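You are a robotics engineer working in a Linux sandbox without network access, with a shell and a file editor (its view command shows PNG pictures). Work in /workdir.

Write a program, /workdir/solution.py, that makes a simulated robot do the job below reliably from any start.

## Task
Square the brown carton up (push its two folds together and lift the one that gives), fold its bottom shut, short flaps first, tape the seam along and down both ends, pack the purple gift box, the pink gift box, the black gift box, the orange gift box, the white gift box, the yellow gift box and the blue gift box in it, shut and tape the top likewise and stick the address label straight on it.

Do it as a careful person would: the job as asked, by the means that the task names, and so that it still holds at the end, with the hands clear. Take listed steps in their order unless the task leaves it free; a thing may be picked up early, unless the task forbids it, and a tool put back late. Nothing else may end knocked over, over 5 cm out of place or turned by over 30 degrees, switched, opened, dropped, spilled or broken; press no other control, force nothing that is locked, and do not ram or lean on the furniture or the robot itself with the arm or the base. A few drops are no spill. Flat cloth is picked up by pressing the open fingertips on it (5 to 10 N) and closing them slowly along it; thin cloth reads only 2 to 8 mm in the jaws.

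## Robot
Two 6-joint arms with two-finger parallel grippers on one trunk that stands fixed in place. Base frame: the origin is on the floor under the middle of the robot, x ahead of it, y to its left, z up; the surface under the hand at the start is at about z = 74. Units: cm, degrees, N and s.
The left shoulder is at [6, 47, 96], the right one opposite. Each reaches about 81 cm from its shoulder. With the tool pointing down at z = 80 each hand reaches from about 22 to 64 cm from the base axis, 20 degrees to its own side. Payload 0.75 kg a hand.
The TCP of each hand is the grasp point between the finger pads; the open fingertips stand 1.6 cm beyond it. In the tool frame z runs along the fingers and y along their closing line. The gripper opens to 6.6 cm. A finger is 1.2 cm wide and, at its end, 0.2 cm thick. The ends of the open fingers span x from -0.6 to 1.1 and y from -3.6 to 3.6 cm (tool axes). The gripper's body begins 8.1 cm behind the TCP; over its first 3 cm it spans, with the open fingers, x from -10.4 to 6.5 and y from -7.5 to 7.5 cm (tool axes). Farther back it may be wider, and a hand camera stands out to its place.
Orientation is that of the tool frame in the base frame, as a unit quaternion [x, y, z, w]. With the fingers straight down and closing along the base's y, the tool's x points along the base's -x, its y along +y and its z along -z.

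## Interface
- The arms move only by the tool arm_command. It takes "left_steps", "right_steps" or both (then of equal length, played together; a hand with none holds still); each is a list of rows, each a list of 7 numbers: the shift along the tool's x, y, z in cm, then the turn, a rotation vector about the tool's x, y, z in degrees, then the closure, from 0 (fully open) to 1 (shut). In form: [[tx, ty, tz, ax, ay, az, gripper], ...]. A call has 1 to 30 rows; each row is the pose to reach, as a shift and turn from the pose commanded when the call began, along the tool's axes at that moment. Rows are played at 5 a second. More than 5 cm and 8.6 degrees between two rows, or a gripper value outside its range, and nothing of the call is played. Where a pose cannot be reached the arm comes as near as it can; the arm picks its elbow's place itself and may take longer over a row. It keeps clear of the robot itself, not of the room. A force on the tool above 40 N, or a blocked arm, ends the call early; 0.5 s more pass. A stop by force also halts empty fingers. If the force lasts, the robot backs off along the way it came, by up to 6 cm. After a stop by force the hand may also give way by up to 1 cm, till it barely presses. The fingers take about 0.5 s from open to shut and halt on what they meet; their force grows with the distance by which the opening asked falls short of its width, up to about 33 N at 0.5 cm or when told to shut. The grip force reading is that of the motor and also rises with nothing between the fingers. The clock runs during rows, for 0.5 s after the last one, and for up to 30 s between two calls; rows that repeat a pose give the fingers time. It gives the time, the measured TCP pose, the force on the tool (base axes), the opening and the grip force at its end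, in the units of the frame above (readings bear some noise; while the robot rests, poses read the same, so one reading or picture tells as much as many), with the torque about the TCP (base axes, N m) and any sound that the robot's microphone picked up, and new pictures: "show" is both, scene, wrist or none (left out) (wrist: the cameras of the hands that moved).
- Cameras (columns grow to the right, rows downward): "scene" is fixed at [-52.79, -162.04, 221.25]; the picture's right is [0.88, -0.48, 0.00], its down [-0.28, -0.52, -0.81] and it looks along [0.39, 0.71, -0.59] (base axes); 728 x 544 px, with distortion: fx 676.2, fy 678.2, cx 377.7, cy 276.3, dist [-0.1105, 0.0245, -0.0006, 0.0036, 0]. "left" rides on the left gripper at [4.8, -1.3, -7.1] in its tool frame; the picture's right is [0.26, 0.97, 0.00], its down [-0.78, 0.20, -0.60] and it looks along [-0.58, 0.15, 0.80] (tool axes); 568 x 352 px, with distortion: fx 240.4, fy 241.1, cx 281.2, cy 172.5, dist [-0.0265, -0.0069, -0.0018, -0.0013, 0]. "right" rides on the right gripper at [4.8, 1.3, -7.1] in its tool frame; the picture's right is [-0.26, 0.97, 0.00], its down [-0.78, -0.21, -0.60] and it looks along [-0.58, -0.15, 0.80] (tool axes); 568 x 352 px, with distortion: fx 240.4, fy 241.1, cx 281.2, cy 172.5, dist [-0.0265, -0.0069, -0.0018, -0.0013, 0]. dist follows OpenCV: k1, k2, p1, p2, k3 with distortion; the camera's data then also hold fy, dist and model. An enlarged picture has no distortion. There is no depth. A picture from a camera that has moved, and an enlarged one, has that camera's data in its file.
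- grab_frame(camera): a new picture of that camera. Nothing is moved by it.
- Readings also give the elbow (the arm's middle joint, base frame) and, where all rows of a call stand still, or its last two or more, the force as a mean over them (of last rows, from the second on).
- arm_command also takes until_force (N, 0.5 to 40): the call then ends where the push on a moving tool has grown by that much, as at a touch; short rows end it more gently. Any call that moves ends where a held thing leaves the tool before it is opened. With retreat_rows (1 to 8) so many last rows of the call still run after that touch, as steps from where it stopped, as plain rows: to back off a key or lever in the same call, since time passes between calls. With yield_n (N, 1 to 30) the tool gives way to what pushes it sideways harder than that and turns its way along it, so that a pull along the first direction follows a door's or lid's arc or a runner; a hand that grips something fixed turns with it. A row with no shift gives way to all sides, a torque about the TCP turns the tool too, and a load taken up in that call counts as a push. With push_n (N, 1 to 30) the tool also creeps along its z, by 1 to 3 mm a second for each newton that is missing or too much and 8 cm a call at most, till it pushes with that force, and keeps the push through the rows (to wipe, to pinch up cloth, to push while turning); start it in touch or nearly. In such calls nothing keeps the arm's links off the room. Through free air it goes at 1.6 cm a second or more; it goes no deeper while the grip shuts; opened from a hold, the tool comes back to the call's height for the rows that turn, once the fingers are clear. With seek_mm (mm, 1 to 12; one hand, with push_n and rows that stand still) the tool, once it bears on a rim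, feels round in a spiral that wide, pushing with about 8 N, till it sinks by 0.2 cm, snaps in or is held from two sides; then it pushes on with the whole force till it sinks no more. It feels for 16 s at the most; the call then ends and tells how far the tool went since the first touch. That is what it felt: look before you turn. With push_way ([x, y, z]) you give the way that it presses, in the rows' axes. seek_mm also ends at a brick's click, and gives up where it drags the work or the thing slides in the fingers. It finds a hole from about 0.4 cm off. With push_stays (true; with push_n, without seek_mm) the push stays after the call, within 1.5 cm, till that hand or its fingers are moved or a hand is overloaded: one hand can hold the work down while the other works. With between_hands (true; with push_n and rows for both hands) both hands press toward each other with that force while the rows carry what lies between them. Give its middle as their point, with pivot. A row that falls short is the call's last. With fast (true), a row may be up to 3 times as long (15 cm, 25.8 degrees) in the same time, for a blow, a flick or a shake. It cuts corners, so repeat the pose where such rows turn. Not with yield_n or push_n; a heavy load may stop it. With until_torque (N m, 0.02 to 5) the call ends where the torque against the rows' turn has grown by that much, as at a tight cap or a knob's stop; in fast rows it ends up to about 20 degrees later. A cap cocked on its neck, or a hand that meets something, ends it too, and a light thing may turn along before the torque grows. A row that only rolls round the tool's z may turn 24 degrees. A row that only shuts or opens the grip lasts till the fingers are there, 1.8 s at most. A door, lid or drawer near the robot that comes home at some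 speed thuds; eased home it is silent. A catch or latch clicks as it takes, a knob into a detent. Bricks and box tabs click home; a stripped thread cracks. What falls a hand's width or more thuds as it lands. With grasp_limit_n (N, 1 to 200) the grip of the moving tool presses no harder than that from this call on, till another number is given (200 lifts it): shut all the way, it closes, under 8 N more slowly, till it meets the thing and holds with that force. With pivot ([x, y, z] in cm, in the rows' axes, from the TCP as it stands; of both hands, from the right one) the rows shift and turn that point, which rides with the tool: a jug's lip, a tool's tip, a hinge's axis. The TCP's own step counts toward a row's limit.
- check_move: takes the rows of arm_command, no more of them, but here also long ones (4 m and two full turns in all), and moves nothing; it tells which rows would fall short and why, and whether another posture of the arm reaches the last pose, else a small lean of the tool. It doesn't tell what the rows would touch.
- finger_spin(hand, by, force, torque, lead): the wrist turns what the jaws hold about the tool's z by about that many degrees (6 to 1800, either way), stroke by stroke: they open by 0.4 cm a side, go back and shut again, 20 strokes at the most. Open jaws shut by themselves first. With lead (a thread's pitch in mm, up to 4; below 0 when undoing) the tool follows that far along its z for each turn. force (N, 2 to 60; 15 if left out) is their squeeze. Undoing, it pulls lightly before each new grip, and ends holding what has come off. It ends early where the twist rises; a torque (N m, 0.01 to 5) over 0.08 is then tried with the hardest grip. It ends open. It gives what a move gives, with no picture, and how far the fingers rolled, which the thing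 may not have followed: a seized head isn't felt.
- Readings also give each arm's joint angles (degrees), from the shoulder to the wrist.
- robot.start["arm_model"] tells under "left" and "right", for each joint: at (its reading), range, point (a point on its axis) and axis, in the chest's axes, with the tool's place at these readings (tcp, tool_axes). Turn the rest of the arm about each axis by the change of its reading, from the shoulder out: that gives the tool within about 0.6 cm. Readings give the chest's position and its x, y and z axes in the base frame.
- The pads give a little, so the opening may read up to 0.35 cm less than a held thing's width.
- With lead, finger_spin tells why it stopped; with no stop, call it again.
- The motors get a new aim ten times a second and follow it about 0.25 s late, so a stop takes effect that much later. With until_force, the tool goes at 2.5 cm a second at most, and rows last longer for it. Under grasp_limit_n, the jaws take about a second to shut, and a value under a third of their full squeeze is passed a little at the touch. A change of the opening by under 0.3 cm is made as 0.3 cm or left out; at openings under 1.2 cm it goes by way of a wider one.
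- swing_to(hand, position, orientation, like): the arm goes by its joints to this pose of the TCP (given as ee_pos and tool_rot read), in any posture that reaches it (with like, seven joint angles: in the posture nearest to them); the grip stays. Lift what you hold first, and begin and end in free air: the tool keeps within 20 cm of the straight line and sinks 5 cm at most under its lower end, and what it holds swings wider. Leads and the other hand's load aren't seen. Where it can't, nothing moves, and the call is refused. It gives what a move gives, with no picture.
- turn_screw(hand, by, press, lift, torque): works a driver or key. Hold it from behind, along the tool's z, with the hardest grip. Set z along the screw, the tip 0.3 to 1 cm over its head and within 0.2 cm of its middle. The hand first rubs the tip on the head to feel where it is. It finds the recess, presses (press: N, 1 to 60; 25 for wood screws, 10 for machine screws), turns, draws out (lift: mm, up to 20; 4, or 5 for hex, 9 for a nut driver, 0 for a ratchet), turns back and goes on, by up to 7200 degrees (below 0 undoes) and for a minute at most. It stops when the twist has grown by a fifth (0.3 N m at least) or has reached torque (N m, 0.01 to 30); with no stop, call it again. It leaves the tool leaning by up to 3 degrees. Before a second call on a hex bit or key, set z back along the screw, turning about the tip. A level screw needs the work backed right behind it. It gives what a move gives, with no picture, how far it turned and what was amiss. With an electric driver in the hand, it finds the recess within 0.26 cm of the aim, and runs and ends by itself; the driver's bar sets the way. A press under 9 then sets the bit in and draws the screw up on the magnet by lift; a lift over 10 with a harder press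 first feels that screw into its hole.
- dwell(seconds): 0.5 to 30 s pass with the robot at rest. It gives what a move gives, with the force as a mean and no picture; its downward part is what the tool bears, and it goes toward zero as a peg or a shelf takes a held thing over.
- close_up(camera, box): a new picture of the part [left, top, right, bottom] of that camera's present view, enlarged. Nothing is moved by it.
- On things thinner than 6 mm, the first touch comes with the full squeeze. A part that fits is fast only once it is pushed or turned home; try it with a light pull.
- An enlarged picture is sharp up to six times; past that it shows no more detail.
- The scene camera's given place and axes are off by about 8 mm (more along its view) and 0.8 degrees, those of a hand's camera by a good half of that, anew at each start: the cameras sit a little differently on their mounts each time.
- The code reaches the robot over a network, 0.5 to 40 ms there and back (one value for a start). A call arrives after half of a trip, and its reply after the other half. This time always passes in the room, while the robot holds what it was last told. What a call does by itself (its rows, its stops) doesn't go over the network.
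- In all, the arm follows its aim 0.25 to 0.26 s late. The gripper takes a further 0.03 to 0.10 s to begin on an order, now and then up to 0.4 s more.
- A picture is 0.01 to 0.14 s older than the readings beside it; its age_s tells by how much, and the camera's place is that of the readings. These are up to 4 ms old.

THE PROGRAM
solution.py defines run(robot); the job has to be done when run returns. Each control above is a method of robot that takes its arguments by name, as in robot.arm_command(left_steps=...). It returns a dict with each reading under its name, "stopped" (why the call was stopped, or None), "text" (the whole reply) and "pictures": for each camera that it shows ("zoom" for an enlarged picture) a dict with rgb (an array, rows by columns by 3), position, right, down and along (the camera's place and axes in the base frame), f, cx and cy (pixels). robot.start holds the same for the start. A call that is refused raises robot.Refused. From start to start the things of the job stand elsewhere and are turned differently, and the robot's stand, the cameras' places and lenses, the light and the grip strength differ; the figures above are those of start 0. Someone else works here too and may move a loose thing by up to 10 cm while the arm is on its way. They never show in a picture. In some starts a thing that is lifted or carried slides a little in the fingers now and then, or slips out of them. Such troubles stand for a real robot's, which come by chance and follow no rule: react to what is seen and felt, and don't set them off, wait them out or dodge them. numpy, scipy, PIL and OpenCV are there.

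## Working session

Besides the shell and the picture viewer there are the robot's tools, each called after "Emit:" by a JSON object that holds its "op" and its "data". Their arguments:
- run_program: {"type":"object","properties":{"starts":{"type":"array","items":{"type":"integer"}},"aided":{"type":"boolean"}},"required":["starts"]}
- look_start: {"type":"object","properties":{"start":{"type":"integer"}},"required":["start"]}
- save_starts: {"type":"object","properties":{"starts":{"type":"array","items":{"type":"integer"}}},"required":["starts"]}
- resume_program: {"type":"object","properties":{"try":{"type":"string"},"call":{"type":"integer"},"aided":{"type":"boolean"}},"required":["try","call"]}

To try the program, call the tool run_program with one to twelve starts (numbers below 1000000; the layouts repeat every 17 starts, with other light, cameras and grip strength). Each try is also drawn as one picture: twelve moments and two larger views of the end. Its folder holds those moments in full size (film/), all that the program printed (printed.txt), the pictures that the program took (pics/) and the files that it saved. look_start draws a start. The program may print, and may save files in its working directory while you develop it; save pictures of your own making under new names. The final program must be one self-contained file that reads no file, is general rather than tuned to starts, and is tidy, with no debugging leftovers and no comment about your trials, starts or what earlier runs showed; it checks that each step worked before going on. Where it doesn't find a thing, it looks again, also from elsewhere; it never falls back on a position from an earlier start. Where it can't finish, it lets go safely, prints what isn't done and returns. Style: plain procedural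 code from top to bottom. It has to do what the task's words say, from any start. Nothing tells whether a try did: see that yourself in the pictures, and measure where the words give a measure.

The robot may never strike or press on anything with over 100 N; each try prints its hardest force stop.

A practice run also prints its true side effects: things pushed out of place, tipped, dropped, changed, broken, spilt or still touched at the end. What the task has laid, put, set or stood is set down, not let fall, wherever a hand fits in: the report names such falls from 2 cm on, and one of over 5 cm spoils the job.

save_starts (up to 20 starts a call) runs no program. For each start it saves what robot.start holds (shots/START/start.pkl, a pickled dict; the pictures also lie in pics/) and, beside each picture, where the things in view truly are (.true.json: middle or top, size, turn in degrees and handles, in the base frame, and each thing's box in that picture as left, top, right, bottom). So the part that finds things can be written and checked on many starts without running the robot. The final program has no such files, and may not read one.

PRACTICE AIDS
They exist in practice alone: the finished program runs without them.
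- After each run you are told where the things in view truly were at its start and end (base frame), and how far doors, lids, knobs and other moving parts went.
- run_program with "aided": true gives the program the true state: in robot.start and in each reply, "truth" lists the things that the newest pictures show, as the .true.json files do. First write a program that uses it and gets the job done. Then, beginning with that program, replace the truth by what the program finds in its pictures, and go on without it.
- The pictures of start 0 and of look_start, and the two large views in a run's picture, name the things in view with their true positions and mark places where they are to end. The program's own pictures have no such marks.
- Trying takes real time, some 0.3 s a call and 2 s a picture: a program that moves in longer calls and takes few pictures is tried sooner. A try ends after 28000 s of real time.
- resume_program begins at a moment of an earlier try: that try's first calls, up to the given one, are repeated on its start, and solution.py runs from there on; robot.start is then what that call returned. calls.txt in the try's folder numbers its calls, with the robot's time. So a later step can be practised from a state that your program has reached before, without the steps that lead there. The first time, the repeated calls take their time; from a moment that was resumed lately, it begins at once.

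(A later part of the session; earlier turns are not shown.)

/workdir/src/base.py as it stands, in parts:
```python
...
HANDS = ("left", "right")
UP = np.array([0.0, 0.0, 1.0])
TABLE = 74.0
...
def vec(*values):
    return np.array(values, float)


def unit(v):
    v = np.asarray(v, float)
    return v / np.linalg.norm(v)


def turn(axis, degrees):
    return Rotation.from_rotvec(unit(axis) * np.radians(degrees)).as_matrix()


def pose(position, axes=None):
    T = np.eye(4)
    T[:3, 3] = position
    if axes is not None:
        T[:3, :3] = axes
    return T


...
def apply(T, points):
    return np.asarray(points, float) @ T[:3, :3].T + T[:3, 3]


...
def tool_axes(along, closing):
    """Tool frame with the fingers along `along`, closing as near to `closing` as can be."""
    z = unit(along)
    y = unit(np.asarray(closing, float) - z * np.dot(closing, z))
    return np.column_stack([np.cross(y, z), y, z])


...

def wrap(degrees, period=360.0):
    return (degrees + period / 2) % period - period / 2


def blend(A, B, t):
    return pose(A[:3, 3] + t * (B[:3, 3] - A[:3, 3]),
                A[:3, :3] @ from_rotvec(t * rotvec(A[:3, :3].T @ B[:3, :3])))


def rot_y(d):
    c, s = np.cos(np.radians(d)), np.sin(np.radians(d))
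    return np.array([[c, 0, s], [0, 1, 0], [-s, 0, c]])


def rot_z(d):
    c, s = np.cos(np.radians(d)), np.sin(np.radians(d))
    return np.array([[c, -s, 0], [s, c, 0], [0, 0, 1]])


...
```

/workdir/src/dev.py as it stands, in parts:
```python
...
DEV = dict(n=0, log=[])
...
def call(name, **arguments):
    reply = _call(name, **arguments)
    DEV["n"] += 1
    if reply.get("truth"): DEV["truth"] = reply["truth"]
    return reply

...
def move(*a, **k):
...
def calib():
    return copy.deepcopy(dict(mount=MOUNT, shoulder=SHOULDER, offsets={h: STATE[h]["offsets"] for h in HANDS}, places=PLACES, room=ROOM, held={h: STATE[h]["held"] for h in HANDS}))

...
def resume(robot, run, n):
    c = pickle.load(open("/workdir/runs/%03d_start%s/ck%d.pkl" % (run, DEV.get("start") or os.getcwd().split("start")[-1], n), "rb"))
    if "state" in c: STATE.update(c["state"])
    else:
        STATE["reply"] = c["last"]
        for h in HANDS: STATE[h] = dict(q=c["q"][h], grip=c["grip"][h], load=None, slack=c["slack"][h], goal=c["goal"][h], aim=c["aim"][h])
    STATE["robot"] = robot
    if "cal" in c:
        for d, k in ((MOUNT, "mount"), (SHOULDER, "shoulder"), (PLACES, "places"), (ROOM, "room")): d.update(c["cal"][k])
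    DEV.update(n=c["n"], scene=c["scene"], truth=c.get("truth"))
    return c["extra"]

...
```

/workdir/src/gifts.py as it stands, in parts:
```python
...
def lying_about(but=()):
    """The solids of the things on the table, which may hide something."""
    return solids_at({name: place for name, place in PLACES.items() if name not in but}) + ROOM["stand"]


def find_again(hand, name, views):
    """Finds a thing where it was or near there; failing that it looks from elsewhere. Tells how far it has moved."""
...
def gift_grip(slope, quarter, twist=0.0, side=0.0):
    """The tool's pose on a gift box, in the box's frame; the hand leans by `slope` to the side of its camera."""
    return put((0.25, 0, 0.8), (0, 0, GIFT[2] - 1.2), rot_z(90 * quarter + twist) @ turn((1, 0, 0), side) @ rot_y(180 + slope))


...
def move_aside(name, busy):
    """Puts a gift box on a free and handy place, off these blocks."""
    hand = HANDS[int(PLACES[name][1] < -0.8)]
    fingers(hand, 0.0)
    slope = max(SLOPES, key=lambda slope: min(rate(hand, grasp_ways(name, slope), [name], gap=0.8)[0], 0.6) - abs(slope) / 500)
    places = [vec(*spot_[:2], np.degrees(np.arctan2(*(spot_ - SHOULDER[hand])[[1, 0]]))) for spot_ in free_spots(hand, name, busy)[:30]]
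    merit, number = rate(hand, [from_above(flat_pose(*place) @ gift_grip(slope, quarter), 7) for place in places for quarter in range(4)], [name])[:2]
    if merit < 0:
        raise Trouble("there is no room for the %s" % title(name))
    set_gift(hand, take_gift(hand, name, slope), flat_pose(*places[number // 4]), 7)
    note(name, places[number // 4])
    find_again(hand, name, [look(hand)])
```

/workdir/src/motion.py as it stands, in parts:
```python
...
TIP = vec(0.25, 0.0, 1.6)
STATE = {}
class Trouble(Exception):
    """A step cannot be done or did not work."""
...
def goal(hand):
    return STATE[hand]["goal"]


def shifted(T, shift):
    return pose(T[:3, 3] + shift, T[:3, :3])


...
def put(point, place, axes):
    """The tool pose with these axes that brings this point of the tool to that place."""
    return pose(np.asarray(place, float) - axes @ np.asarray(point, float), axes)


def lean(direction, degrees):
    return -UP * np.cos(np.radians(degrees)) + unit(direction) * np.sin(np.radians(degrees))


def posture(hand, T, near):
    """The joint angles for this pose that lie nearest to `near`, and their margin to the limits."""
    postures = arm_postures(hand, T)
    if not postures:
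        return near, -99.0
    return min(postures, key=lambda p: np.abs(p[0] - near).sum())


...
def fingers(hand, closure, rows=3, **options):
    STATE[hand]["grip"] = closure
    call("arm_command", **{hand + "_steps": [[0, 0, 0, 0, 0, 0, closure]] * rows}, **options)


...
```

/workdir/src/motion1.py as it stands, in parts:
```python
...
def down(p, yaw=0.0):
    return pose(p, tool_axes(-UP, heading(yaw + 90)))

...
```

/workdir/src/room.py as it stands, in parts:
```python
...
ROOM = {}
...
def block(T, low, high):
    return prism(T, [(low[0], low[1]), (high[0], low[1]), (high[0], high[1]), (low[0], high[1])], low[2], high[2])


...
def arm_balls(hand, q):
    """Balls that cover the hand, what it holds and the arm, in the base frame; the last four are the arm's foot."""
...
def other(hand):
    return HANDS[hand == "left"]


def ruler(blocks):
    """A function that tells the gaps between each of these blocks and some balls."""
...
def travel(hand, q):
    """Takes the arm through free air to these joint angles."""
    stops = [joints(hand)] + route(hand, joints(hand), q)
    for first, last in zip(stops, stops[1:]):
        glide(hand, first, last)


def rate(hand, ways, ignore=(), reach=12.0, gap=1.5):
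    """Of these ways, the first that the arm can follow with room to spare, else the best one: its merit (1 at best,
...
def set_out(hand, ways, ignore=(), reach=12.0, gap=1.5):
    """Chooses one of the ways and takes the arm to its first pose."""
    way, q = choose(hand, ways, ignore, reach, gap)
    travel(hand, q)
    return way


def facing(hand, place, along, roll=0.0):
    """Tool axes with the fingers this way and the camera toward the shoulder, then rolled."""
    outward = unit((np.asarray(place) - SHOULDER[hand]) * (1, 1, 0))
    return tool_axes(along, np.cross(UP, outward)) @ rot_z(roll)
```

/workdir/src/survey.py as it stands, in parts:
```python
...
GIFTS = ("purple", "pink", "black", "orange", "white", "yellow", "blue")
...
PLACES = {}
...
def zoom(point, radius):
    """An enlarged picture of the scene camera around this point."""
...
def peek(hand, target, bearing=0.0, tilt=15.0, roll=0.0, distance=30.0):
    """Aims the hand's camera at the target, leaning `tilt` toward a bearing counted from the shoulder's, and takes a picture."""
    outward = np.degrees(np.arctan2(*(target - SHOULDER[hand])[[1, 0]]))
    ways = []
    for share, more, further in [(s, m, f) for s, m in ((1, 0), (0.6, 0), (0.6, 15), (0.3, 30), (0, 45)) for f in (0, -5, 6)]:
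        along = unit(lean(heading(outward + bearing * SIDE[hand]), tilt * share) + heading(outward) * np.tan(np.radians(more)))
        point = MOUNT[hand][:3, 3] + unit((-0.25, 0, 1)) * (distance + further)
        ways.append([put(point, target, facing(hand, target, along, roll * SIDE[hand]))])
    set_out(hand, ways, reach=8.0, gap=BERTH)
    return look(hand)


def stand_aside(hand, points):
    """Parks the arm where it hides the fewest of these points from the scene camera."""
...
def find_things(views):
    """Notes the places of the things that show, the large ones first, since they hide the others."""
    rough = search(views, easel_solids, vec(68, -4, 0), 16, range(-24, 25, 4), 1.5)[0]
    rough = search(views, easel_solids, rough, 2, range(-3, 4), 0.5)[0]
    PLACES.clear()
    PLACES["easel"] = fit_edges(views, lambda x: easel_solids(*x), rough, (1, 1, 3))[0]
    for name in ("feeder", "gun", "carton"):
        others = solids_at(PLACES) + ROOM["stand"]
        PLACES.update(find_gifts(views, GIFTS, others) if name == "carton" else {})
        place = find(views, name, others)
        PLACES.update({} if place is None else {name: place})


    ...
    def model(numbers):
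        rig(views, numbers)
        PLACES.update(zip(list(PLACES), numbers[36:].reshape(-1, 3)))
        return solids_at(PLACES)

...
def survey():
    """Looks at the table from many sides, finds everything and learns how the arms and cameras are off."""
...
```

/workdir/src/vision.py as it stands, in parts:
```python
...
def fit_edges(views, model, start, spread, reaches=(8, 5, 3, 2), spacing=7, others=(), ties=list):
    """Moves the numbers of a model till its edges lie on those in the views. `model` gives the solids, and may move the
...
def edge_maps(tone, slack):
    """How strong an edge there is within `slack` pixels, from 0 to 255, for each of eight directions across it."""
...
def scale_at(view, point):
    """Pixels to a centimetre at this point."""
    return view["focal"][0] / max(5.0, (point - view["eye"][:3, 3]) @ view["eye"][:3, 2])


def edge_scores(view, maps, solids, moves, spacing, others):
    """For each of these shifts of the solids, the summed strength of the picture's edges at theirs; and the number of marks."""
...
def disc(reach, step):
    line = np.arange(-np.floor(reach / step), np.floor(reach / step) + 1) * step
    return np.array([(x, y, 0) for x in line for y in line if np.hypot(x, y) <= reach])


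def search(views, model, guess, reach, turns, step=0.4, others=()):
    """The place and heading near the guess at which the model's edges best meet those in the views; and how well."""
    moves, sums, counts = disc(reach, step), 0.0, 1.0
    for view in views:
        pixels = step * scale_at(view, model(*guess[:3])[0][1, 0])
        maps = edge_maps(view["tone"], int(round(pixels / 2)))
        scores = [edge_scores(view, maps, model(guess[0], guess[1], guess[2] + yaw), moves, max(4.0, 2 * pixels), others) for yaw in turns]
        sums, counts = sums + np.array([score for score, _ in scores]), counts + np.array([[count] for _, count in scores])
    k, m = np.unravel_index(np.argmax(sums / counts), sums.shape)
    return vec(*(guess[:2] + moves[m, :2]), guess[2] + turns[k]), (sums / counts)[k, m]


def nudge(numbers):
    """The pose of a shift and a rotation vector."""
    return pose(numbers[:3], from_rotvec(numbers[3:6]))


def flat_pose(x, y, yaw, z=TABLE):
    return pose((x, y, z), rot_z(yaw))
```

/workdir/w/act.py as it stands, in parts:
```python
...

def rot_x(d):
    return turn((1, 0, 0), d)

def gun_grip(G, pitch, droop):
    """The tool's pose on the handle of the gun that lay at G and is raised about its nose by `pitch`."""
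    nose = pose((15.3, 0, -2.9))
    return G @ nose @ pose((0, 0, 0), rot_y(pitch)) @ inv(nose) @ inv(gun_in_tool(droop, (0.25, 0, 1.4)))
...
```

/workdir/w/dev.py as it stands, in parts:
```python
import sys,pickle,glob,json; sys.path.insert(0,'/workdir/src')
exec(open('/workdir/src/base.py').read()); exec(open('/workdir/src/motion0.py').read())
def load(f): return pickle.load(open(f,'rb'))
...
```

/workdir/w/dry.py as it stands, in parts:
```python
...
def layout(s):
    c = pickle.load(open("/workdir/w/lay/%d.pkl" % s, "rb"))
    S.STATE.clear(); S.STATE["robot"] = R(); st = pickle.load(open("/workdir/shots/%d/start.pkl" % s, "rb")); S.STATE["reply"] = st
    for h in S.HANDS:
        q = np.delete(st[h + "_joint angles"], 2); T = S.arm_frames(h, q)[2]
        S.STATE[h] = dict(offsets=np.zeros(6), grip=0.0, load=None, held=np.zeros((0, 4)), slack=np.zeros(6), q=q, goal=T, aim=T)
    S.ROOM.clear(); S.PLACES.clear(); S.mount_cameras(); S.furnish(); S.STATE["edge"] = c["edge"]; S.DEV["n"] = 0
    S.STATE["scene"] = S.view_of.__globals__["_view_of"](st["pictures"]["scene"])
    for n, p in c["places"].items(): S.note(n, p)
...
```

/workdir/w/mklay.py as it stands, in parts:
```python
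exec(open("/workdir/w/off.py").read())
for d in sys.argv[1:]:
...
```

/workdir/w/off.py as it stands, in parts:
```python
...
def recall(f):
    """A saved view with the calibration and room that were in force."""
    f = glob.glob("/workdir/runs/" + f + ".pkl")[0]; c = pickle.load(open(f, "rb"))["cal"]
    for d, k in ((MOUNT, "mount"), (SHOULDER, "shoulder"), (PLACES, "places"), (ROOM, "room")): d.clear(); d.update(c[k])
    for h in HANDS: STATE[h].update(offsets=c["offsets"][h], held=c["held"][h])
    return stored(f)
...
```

View /workdir/w/m.png

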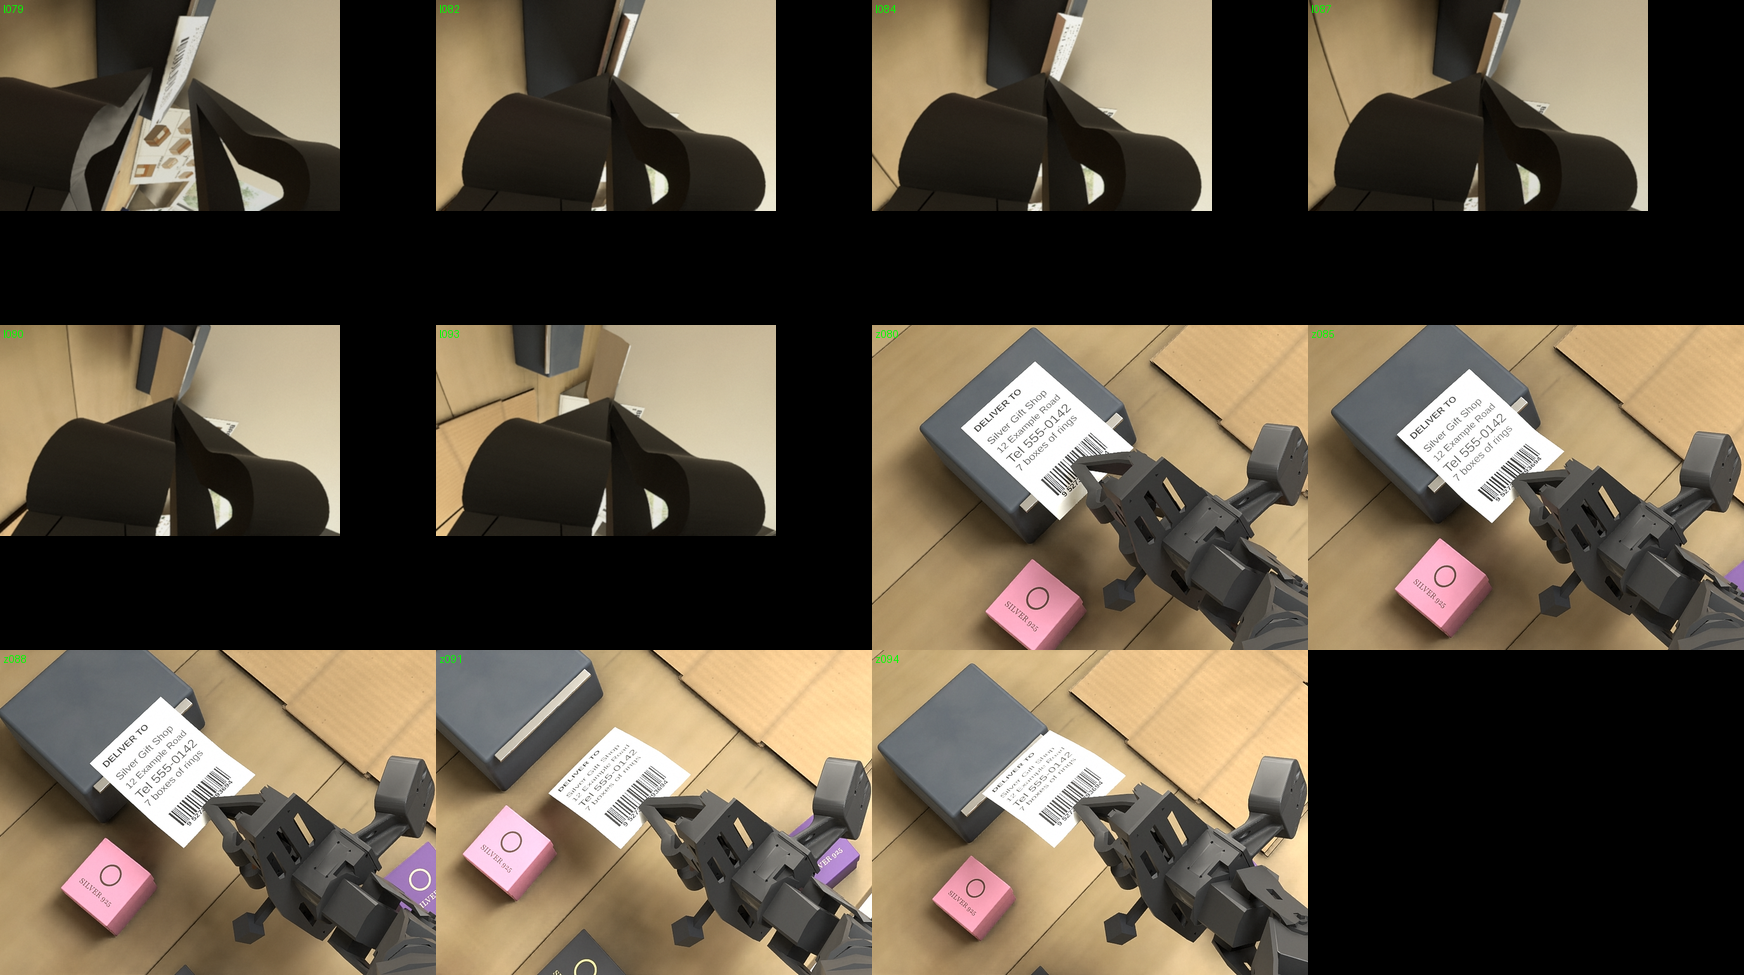

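```bash
cd /workdir
python3 - <<'E'
s = open("/workdir/src/vision.py").read()
a, b = s.index("def search"), s.index("def nudge")
s = s[:a] + '''def search(views, model, guesses, reach, step=0.4, others=()):
    """Tries each guess at the model's numbers, shifted over the table within reach. Gives the best numbers and their score."""
    moves, shapes, sums, counts = disc(reach, step), [model(*guess) for guess in guesses], 0.0, 1.0
    for view in views:
        pixels = step * scale_at(view, shapes[0][0][1, 0])
        maps = edge_maps(view["tone"], int(round(pixels / 2)))
        scores = [edge_scores(view, maps, solids, moves, max(5.0, 2 * pixels), others) for solids in shapes]
        sums, counts = sums + np.array([score for score, _ in scores]), counts + np.array([[count] for _, count in scores])
    k, m = np.unravel_index(np.argmax(sums / counts), sums.shape)
    return vec(*(guesses[k][:2] + moves[m, :2]), *guesses[k][2:]), (sums / counts)[k, m]


def varied(numbers, index, changes):
    return [numbers + change * np.eye(len(numbers))[index] for change in changes]


''' + s[b:]
open("/workdir/src/vision.py", "w").write(s)
s = open("/workdir/src/survey.py").read()
s = s.replace("easel_solids, vec(68, -4, 0), 16, range(-24, 25, 4), 1.5)", "easel_solids, varied(vec(68, -4, 0), 2, range(-24, 25, 4)), 16, 1.5)")
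s = s.replace("easel_solids, rough, 2, range(-3, 4), 0.5)", "easel_solids, varied(rough, 2, range(-3, 4)), 2, 0.5)")
open("/workdir/src/survey.py", "w").write(s)
s = open("/workdir/src/room.py").read()
s = s.replace('''def facing(''', '''def set_out_both(ways, ignore=(), reach=12.0, gap=1.5):
    """Chooses a way for each hand, so that the two can be played together, and takes the arms to their first poses."""
    rated = [sorted((rate(hand, [way], (*ignore, other(hand)), reach, gap) for way in ways[hand]), key=lambda item: -round(item[0], 1))[:8]
             for hand in HANDS]
    bodies = [[np.array([arm_balls(hand, posture(hand, T, item[3])[0]) for T in item[2]]) for item in items if item[0] > -0.3]
              for hand, items in zip(HANDS, rated)]
    best = -0.3, None
    for left, a in zip(rated[0], bodies[0]):
        for right, b in zip(rated[1], bodies[1]):
            apart = np.linalg.norm(a[:, :, None, :3] - b[:, None, :, :3], axis=3) - a[:, :, None, 3] - b[:, None, :, 3]
            merit = min(left[0], right[0], apart.min() / 1.5)
            best = (merit, (left, right)) if merit > best[0] + 0.08 else best
    if best[1] is None:
        raise Trouble("the hands cannot get there together")
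    for hand, item in zip(HANDS, best[1]):
        travel(hand, item[3])
    return [item[2] for item in best[1]]


def facing(''')
open("/workdir/src/room.py", "w").write(s)
s = open("/workdir/src/base.py").read()
s = s.replace("def rot_y(d):", '''def rot_x(d):
    c, s = np.cos(np.radians(d)), np.sin(np.radians(d))
    return np.array([[1, 0, 0], [0, c, -s], [0, s, c]])


def rot_y(d):''').replace("UP = np.array([0.0, 0.0, 1.0])", "X, Y, UP = np.eye(3)")
s = s.replace("def wrap(", '''def bearing_of(direction):
    return np.degrees(np.arctan2(direction[1], direction[0]))


def wrap(''')
open("/workdir/src/base.py", "w").write(s)
E
sed -i 's/np.degrees(np.arctan2(\*(target - SHOULDER\[hand\])\[\[1, 0\]\]))/bearing_of(target - SHOULDER[hand])/' src/survey.py
sed -i 's/np.degrees(np.arctan2(\*(spot_ - SHOULDER\[hand\])\[\[1, 0\]\]))/bearing_of(spot_ - SHOULDER[hand])/; s/turn((1, 0, 0), side)/rot_x(side)/' src/gifts.py
cat > src/carton.py <<'E'


# ---------------------------------------------------------------- the opened carton

# Its frame: x along the seam, toward the right arm; z toward the flaps that are being worked on.
HALF, SHORT_HINGE, FLAP, BOARD = vec(12.15, 8.7, 5.05), 4.7, 8.6, 0.175
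FLAPS = dict(near=Y, far=-Y, lefthand=X, righthand=-X)
SHELL = ("walls", *FLAPS)
CARTON = dict(lying=True, bottom=False, numbers=np.zeros(8))


def carton_pose(x, y, yaw, shear=0.0):
    """The middle of the carton. Lying, it is placed by the wall that it lies on."""
    if CARTON["lying"]:
        return flat_pose(x, y, yaw) @ pose(rot_y(shear) @ UP * HALF[1] + BOARD * UP, rot_x(90))
    return flat_pose(x, y, yaw, TABLE + HALF[2] + (BOARD if CARTON["bottom"] else FLAP))


def carton_now():
    return carton_pose(*CARTON["numbers"][:4])


def hinge_of(flap, shear=0.0):
    """The frame of a flap's crease in the carton's frame, with y inward; and half its length."""
    inward, skew = FLAPS[flap], rot_z(-shear)
    if inward[1]:
        return pose(-skew @ inward * HALF[1] + HALF[2] * UP, tool_axes(UP, inward)), HALF[0]
    return pose(-inward * HALF[0] + SHORT_HINGE * UP, tool_axes(UP, skew @ inward)), HALF[1]


def carton_parts(x, y, yaw, shear, *angles):
    C, parts = carton_pose(x, y, yaw, shear), dict(walls=[])
    for flap, angle in zip(FLAPS, angles):
        H, half = hinge_of(flap, shear)
        parts[flap] = [block(C @ H @ pose((0, 0, 0), rot_x(-angle)), (0.25 - half, -BOARD, 0), (half - 0.25, BOARD, FLAP))]
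        parts["walls"].append(block(C @ H, (-half, -BOARD, -2 * H[2, 3] - FLAP * (not CARTON["bottom"])), (half, BOARD, 0)))
    if CARTON["bottom"]:
        parts["walls"].append(block(C, -HALF - (0, 0, BOARD), HALF * (1, 1, -1) + (0, 0, 3 * BOARD)))
    return parts


def carton_solids(*numbers):
    return sum(carton_parts(*numbers).values(), [])


def expect(**changes):
    """Notes what has been done to the carton: its place (x, y, yaw), its shear or the angles of its flaps."""
    numbers = CARTON["numbers"].copy()
    for name, value in changes.items():
        numbers[slice(3) if name == "place" else 3 + ("shear", *FLAPS).index(name)] = value
    CARTON["numbers"] = numbers
    ROOM.update(carton_parts(*numbers))


def angle_of(flap):
    return CARTON["numbers"][3 + ("shear", *FLAPS).index(flap)]


def fit_carton(views, reach, unsure):
    """The carton's numbers as the views show them, and the share of its edges that are met. `unsure` gives ranges of angles."""
    numbers, others = CARTON["numbers"], lying_about()
    numbers = search(views, carton_solids, varied(numbers, 2, np.linspace(-3, 3, 7) * min(reach, 8) ** 0.8), reach, max(0.6, reach / 9), others)[0]
    for name, (low, high) in unsure.items():
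        index = 3 + ("shear", *FLAPS).index(name)
        numbers = search(views, carton_solids, varied(numbers, index, np.arange(low, high + 1, 4) - numbers[index]), 1.0 * (index == 3), 0.5, others)[0]
    return fit_edges(views, lambda x: carton_solids(*x), numbers, (1, 1, 3, 4, 6, 6, 6, 6), (7, 5, 3, 2), others=others)[::2]


def inspect(hands=HANDS, reach=3.0, **unsure):
    """Looks at the carton with the scene camera and these hands, and notes how it stands."""
    views = []
    for bearing, tilt, further in ((0, 35, reach), (50, 30, 12.0), (-50, 30, 20.0)):
        middle = carton_now()[:3, 3] + 3 * UP
        views += [peek(hand, middle, bearing, tilt, distance=36) for hand in hands] + [zoom(middle, 22 + further)]
        numbers, share = fit_carton(views, further, unsure)
        if share > 0.35:
            CARTON["numbers"] = numbers
            expect()
            return views
    raise Trouble("the carton is not as it should be")
E
cat > src/setup.py <<'E'


# ---------------------------------------------------------------- setting the carton up

DIAGONAL = -50.0


def workplace():
    return vec(max(37.0, STATE["edge"] + 10), -3.0, DIAGONAL)


def anvil_way(F, along):
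    """The left hand, half open, standing on the table behind the left fold."""
    T = F @ put(TIP, (-13.3, along, -0.2), tool_axes(lean(X, 27), -Y))
    return [shifted(T, 10 * UP), shifted(T, 2 * UP), T]


def pusher(F, along, flip, x, z, slope=12.0):
    """The open right hand with the inside of its rear finger's tip at this place of the carton's cross-section."""
    return F @ put((0.25, 3.3 * flip, 1.6), (x, along, z), tool_axes(lean(-X, slope), flip * X))


def pusher_way(F, along, flip, first, last):
    """The right hand comes down beside the right fold, and carries it on an arc from one angle of the wall to another."""
    fold = lambda angle: vec(10.6 + 17 * np.cos(np.radians(angle)), 0.3 + 17 * np.sin(np.radians(angle)))
    x, z = fold(first) + (2.8, -0.2)
    way = [pusher(F, along, flip, x, z + rise) for rise in (10, 2, 0)]
    for angle in np.linspace(first, last, 24):
        x, z = fold(angle) + unit((-13.4, 0.3) - fold(angle)) * np.interp(angle, (2, 30, 60, 120), (3.2, 2.6, 1.6, 1.2))
        way.append(pusher(F, along, flip, x, z, np.interp(angle, (20, 120), (12, 45))))
    return way


def fold_places(F, ignore):
    """Where along the folds the hands have the most room, and how much."""
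    options = []
    for along in (0, -2, 2, -4, 4):
        left = rate("left", [anvil_way(F, np.clip(along, -3, 3))], ignore)
        right = rate("right", [pusher_way(F, along, flip, 2, 100) for flip in (1, -1)], ignore)
        options.append((min(left[0], right[0]) - 0.05 * abs(along), along, (1, -1)[right[1] or 0]))
    return max(options)


def make_room():
    """Moves the gift boxes that lie where the hands or the carton will have to be."""
    F, W = flat_pose(*PLACES["carton"]), flat_pose(*workplace())
    busy = [block(F, (-23, -6.5, 0), (35, 6.5, 9)), block(W, (-14.5, -11, 0), (14.5, 11, 9)), block(W @ pose((0, 0, 0), rot_z(-40)), (-14.5, -11, 0), (14.5, 11, 9))]
    for name in sorted(GIFTS, key=lambda name: -np.hypot(*(PLACES[name] - PLACES["carton"])[:2])):
        if ruler(busy)(vec(*PLACES[name][:2], TABLE + 2, 3.3)[None]).min() < 0:
            move_aside(name, busy)


def square():
    """Pushes the carton's two folds together till the right one rises, and so far over that it springs back to square."""
    F = flat_pose(*PLACES["carton"])
    find_again("left", "carton", [peek(hand, apply(F, (x, 0, 1)), tilt=10) for hand, x in zip(HANDS, (-8, 25))] + [zoom(apply(F, (8, 0, 0)), 24)])
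    make_room()
    expect(place=PLACES.pop("carton"), shear=88.0)
    del ROOM["carton"]
    for attempt in range(4):
        F, angle, ignore = flat_pose(*CARTON["numbers"][:3]), max(2.0, 90 - angle_of("shear")), (*SHELL, "table")
        fingers("left", 0.5)
        fingers("right", 0.0)
        _, along, flip = fold_places(F, (*ignore, *HANDS))
        left = set_out("left", [anvil_way(F, np.clip(along, -3, 3))], (*ignore, "right"), gap=1.0)
        right = set_out("right", [pusher_way(F, along, flip, angle, 100 + 4 * attempt)], (*ignore, "left"), gap=1.0)
        move(left[1], right[1])
        move(left[2], shifted(right[2], -1.2 * UP) if angle < 8 else right[2], cm=0.7)
        if angle < 8:
            error = lag("right")[2] - 0.5 - 0.2 * attempt
            right = [shifted(T, error * UP) for T in right]
            move(right=right[2], cm=0.5)
        move(right=right[3], cm=0.7)
        move(right=right[4:])
        move(right=[shifted(goal("right"), F[:3, :3] @ shift) for shift in ((4, 0, 1), (10, 0, 4), (10, 0, 9))])
        move(left=[shifted(goal("left"), F[:3, :3] @ shift) for shift in ((-1.5, 0, 2), (-6, 0, 16))])
        expect(place=(*apply(F, (3, 0, 0))[:2], CARTON["numbers"][2]), shear=0.0)
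        inspect(reach=6.0, shear=(-20, 88))
        if abs(angle_of("shear")) < 9:
            return
    raise Trouble("the carton would not stay square")


def standing_way(C, S, foot, flip, slant):
    """The left hand takes the upper long flap of the lying carton C and swings it up till it stands at S."""
    G = pose((-4.5, HALF[1], 11.2), tool_axes(rot_y(-slant) @ -UP, flip * Y))
    first = C @ pose(G[:3, 3], rot_x(-12) @ G[:3, :3])
    last = S @ pose(G[:3, 3], rot_x(-11) @ G[:3, :3])
    back = shifted(first, -6 * (C @ G)[:3, 2])
    way = [shifted(back, 6 * UP), back, first]
    for t in np.linspace(0, 1, 7):
        T, tilts = blend(first, last, t), np.radians(89 * t + vec(0, 4, 8))
        way.append(pose((*T[:2, 3], TABLE + 2 + (17.2 * np.cos(tilts) + (11.5 + foot) * np.sin(tilts)).max()), T[:3, :3]))
    return way + [shifted(S @ G, -0.3 * UP)]


def stand_up(place):
    """Stands the lying carton up at this place, with the flaps that face the robot on top."""
    C = carton_now()
    fingers("left", 0.0)
    CARTON["lying"] = False
    S = carton_pose(*place)
    CARTON["lying"] = True
    ways = [standing_way(C, S, S[2, 3] - TABLE, flip, slant) for slant in (25, 40, 55, 10) for flip in (1, -1)]
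    way = set_out("left", ways, (*SHELL, "right"))
    stand_aside("right", S[None, :3, 3])
    move(left=way[1])
    move(left=way[2], cm=1.5)
    fingers("left", 1.0, 6, grasp_limit_n=200)
    move(left=way[3:], cm=1.5, degrees=4)
    fingers("left", 0.5)
    move(left=shifted(goal("left"), 7 * UP - 4 * goal("left")[:3, 2]))
    CARTON["lying"] = False
    expect(place=place, near=0, far=0, lefthand=0, righthand=0)
    inspect(reach=4.0)
E
cat > src/flaps.py <<'E'


# ---------------------------------------------------------------- flaps

def on_flap(flap, angles, radius, along=0.0, side=1):
    """Places for a fingertip beside a flap at these angles: outside it (side 1) or inside (-1), `along` the carton's x or y."""
    H = carton_now() @ hinge_of(flap, angle_of("shear"))[0]
    along *= np.cross(FLAPS[flap], UP).sum()
    return [apply(H, rot_x(-angle) @ (along, -0.5 * side, radius)) for angle in angles]


def inward(flap):
    return carton_now()[:3, :3] @ FLAPS[flap]


def short_way(flap, roll, last, along=0.0):
    """A shut hand folds a short flap, and on into the carton."""
    angles, axes = np.linspace(min(angle_of(flap), 0) - 20, last, 20), tool_axes(-UP, rot_z(roll) @ inward(flap))
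    way = [put(TIP, place, turn(np.cross(inward(flap), UP), np.interp(angle, (0, 90, 165), (30, 20, -12))) @ axes)
           for angle, place in zip(angles, on_flap(flap, angles, 6.0, along))]
    return [shifted(way[0], 8 * UP)] + way


def back_out(way, flap):
    """The way back from a folded short flap."""
    return way[11:][::-1] + [shifted(way[11], 12 * UP - 5 * inward(flap))]


def crease_short_flaps():
    """Folds both short flaps so far in that they stay shut."""
    for attempt in range(3):
        for hand in HANDS:
            fingers(hand, 1.0)
        ways = {hand: [short_way(hand + "hand", roll, 170) for roll in (45, -45, 135, -135, 30, -30, 150, -150)] for hand in HANDS}
        left, right = set_out_both(ways, ("walls", "lefthand", "righthand"), gap=0.8)
        move(left[1:], right[1:], cm=1.0)
        call("dwell", seconds=6)
        move(back_out(left, "lefthand"), back_out(right, "righthand"))
        expect(lefthand=92, righthand=92, shear=0)
        inspect(lefthand=(0, 110), righthand=(0, 110))
        if min(angle_of("lefthand"), angle_of("righthand")) > 84:
            return
    raise Trouble("the short flaps would not stay down")


def near_way(angles, along, slope, slant, flip):
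    """The shut right hand folds the near long flap."""
    way_in = rot_z(slant) @ inward("near")
    way = [put(TIP, place, tool_axes(lean(way_in, slope), flip * np.cross(way_in, UP))) for place in on_flap("near", angles, 6.0, along)]
    return [shifted(way[0], 8 * UP - 2 * way_in)] + way


def far_way(angles, along, slope, slant, flip):
    """The open left hand folds the far long flap with one finger; the other one comes down on the near flap."""
    way_in = rot_z(slant) @ inward("far")
    across = np.cross(way_in, UP)
    way = [put(TIP, place + 3.45 * across, tool_axes(lean(way_in, slope), flip * across)) for place in on_flap("far", angles, 6.6, along)]
    return [shifted(way[0], 8 * UP - 2 * way_in)] + way


def fold_long_flaps():
    """Folds both long flaps at once; the left hand stays and holds them down."""
    fingers("left", 0.0)
    near, far = (np.interp(range(17), (0, 7, 12, 16), (min(angle_of(flap), 0) - 20, 50, middle, 100)) for flap, middle in (("near", 100), ("far", 52)))
    ways = dict(left=[far_way(far, 6.0, slope, slant, flip) for slope in (48, 40) for slant in (38, 50) for flip in (1, -1)],
                right=[near_way(near, 6.0, slope, slant, flip) for slope in (40, 50) for slant in (0, -15, 15) for flip in (1, -1)])
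    left, right = set_out_both(ways, SHELL)
    move(left[1:], right[1:], cm=1.0)
    expect(near=90, far=90)
    move(right=shifted(right[-1], 12 * UP - 8 * inward("near")))
E
echo "src/base.py src/motion.py src/room.py src/vision.py src/shapes.py src/survey.py src/gifts.py src/carton.py src/setup.py src/flaps.py" > parts.txt
cat > w/dry_patch.py <<'E'
def fit_carton(views, reach, unsure): return CARTON["numbers"], 1.0
_both = set_out_both
def set_out_both(ways, ignore=(), reach=12.0, gap=1.5):
    try: out = _both(ways, ignore, reach, gap)
    except Trouble:
        print([[round(rate(h, [w], (*ignore, other(h)), reach, gap)[0], 1) for w in ways[h]] for h in HANDS]); raise
    if DEV.get("tell", 0.5) > 0.9: print("   pair", [(next(i for i, w in enumerate(ways[h]) if w is o), round(rate(h, [o], (*ignore, other(h)), reach, gap)[0], 1)) for h, o in zip(HANDS, out)])
    return out
_aside = move_aside
def move_aside(name, busy): _aside(name, busy); print("(%s->%s)" % (name, PLACES[name][:2]), end=" ")
def lag(hand, point=None): return vec(0, 0, 0.4)
E
python3 - <<'E'
s = open("/workdir/src/dev.py").read()
s = s.replace("places=PLACES, room=ROOM,", "places=PLACES, room=ROOM, carton=CARTON,").replace('(ROOM, "room")): d.update(c["cal"][k])', '(ROOM, "room"), (CARTON, "carton")): d.update(c["cal"].get(k, {}))')
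open("/workdir/src/dev.py", "w").write(s)
s = open("/workdir/w/off.py").read()
s = s.replace("    for h in HANDS: STATE[h].update(offsets=c", "    CARTON.update(c.get(\"carton\", {}))\n    for h in HANDS: STATE[h].update(offsets=c")
open("/workdir/w/off.py", "w").write(s)
s = open("/workdir/w/dry.py").read()
s = s.replace("S.ROOM.clear();", "S.CARTON.update(lying=True, bottom=False, numbers=np.zeros(8)); S.ROOM.clear();")
open("/workdir/w/dry.py", "w").write(s)
E
./mk.sh; OMP_NUM_THREADS=1 python3 w/dry.py 'square(); stand_up(workplace()); crease_short_flaps(); fold_long_flaps()'
```

```text
1594 /workdir/solution.py
start 0 TROUBLE the left arm has no free way ['square', 'make_room', 'move_aside', 'move_aside', 'set_', 'set_gift', 'travel', 'route']
start 4 (orange->[36. 32.]) (black->[42. 42.]) TROUBLE the left arm has no free way ['stand_up', 'set_out', 'travel', 'route']
start 9 (purple->[46. 42.]) TROUBLE the left arm has no free way ['square', 'set_out', 'travel', 'route']
start 12 (purple->[36. 52.]) TROUBLE the left arm has no free way ['square', 'set_out', 'travel', 'route']
start 13 TROUBLE the right arm has no free way ['square', 'make_room', 'move_aside', 'move_aside', 'set_', 'set_gift', 'travel', 'route']
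start 15 (black->[36. 52.]) TROUBLE the left arm has no free way ['stand_up', 'set_out', 'travel', 'route']
start 16 (pink->[54. 44.]) [[np.float64(-0.0), np.float64(-0.0), np.float64(-0.0), np.float64(-0.1), np.float64(-0.0), np.float64(-0.0), np.float64(-0.0), np.float64(-0.1)], [-9.0, -9.0, np.float64(-1.0), np.float64(-0.8), -9.0, -9.0, np.float64(-0.9), np.float64(-0.9)]]
TROUBLE the hands cannot get there together ['crease_short_flaps', 'set_out_both', 'set_out_both']
```

```bash
cd /workdir; ls; wc -l src/*.py; cat parts.txt; cat mk.sh
```

```text
__pycache__
lp.sh
mk.sh
parts.txt
pics
pm.sh
runs
shots
solution.py
src
start0
w
  124 src/base.py
   80 src/carton.py
  106 src/dev.py
   70 src/flaps.py
  130 src/gifts.py
  189 src/motion.py
  126 src/motion0.py
  216 src/motion1.py
  194 src/room.py
  115 src/setup.py
   40 src/shapes.py
  298 src/survey.py
  248 src/vision.py
 1936 total
src/base.py src/motion.py src/room.py src/vision.py src/shapes.py src/survey.py src/gifts.py src/carton.py src/setup.py src/flaps.py
#!/bin/bash
# usage: mk.sh files...   (dev build: final sources + dev helpers + the given files)
cd /workdir; cat $(cat parts.txt) src/dev.py "$@" > /workdir/solution.py && python3 -m py_compile /workdir/solution.py && wc -l /workdir/solution.py
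```

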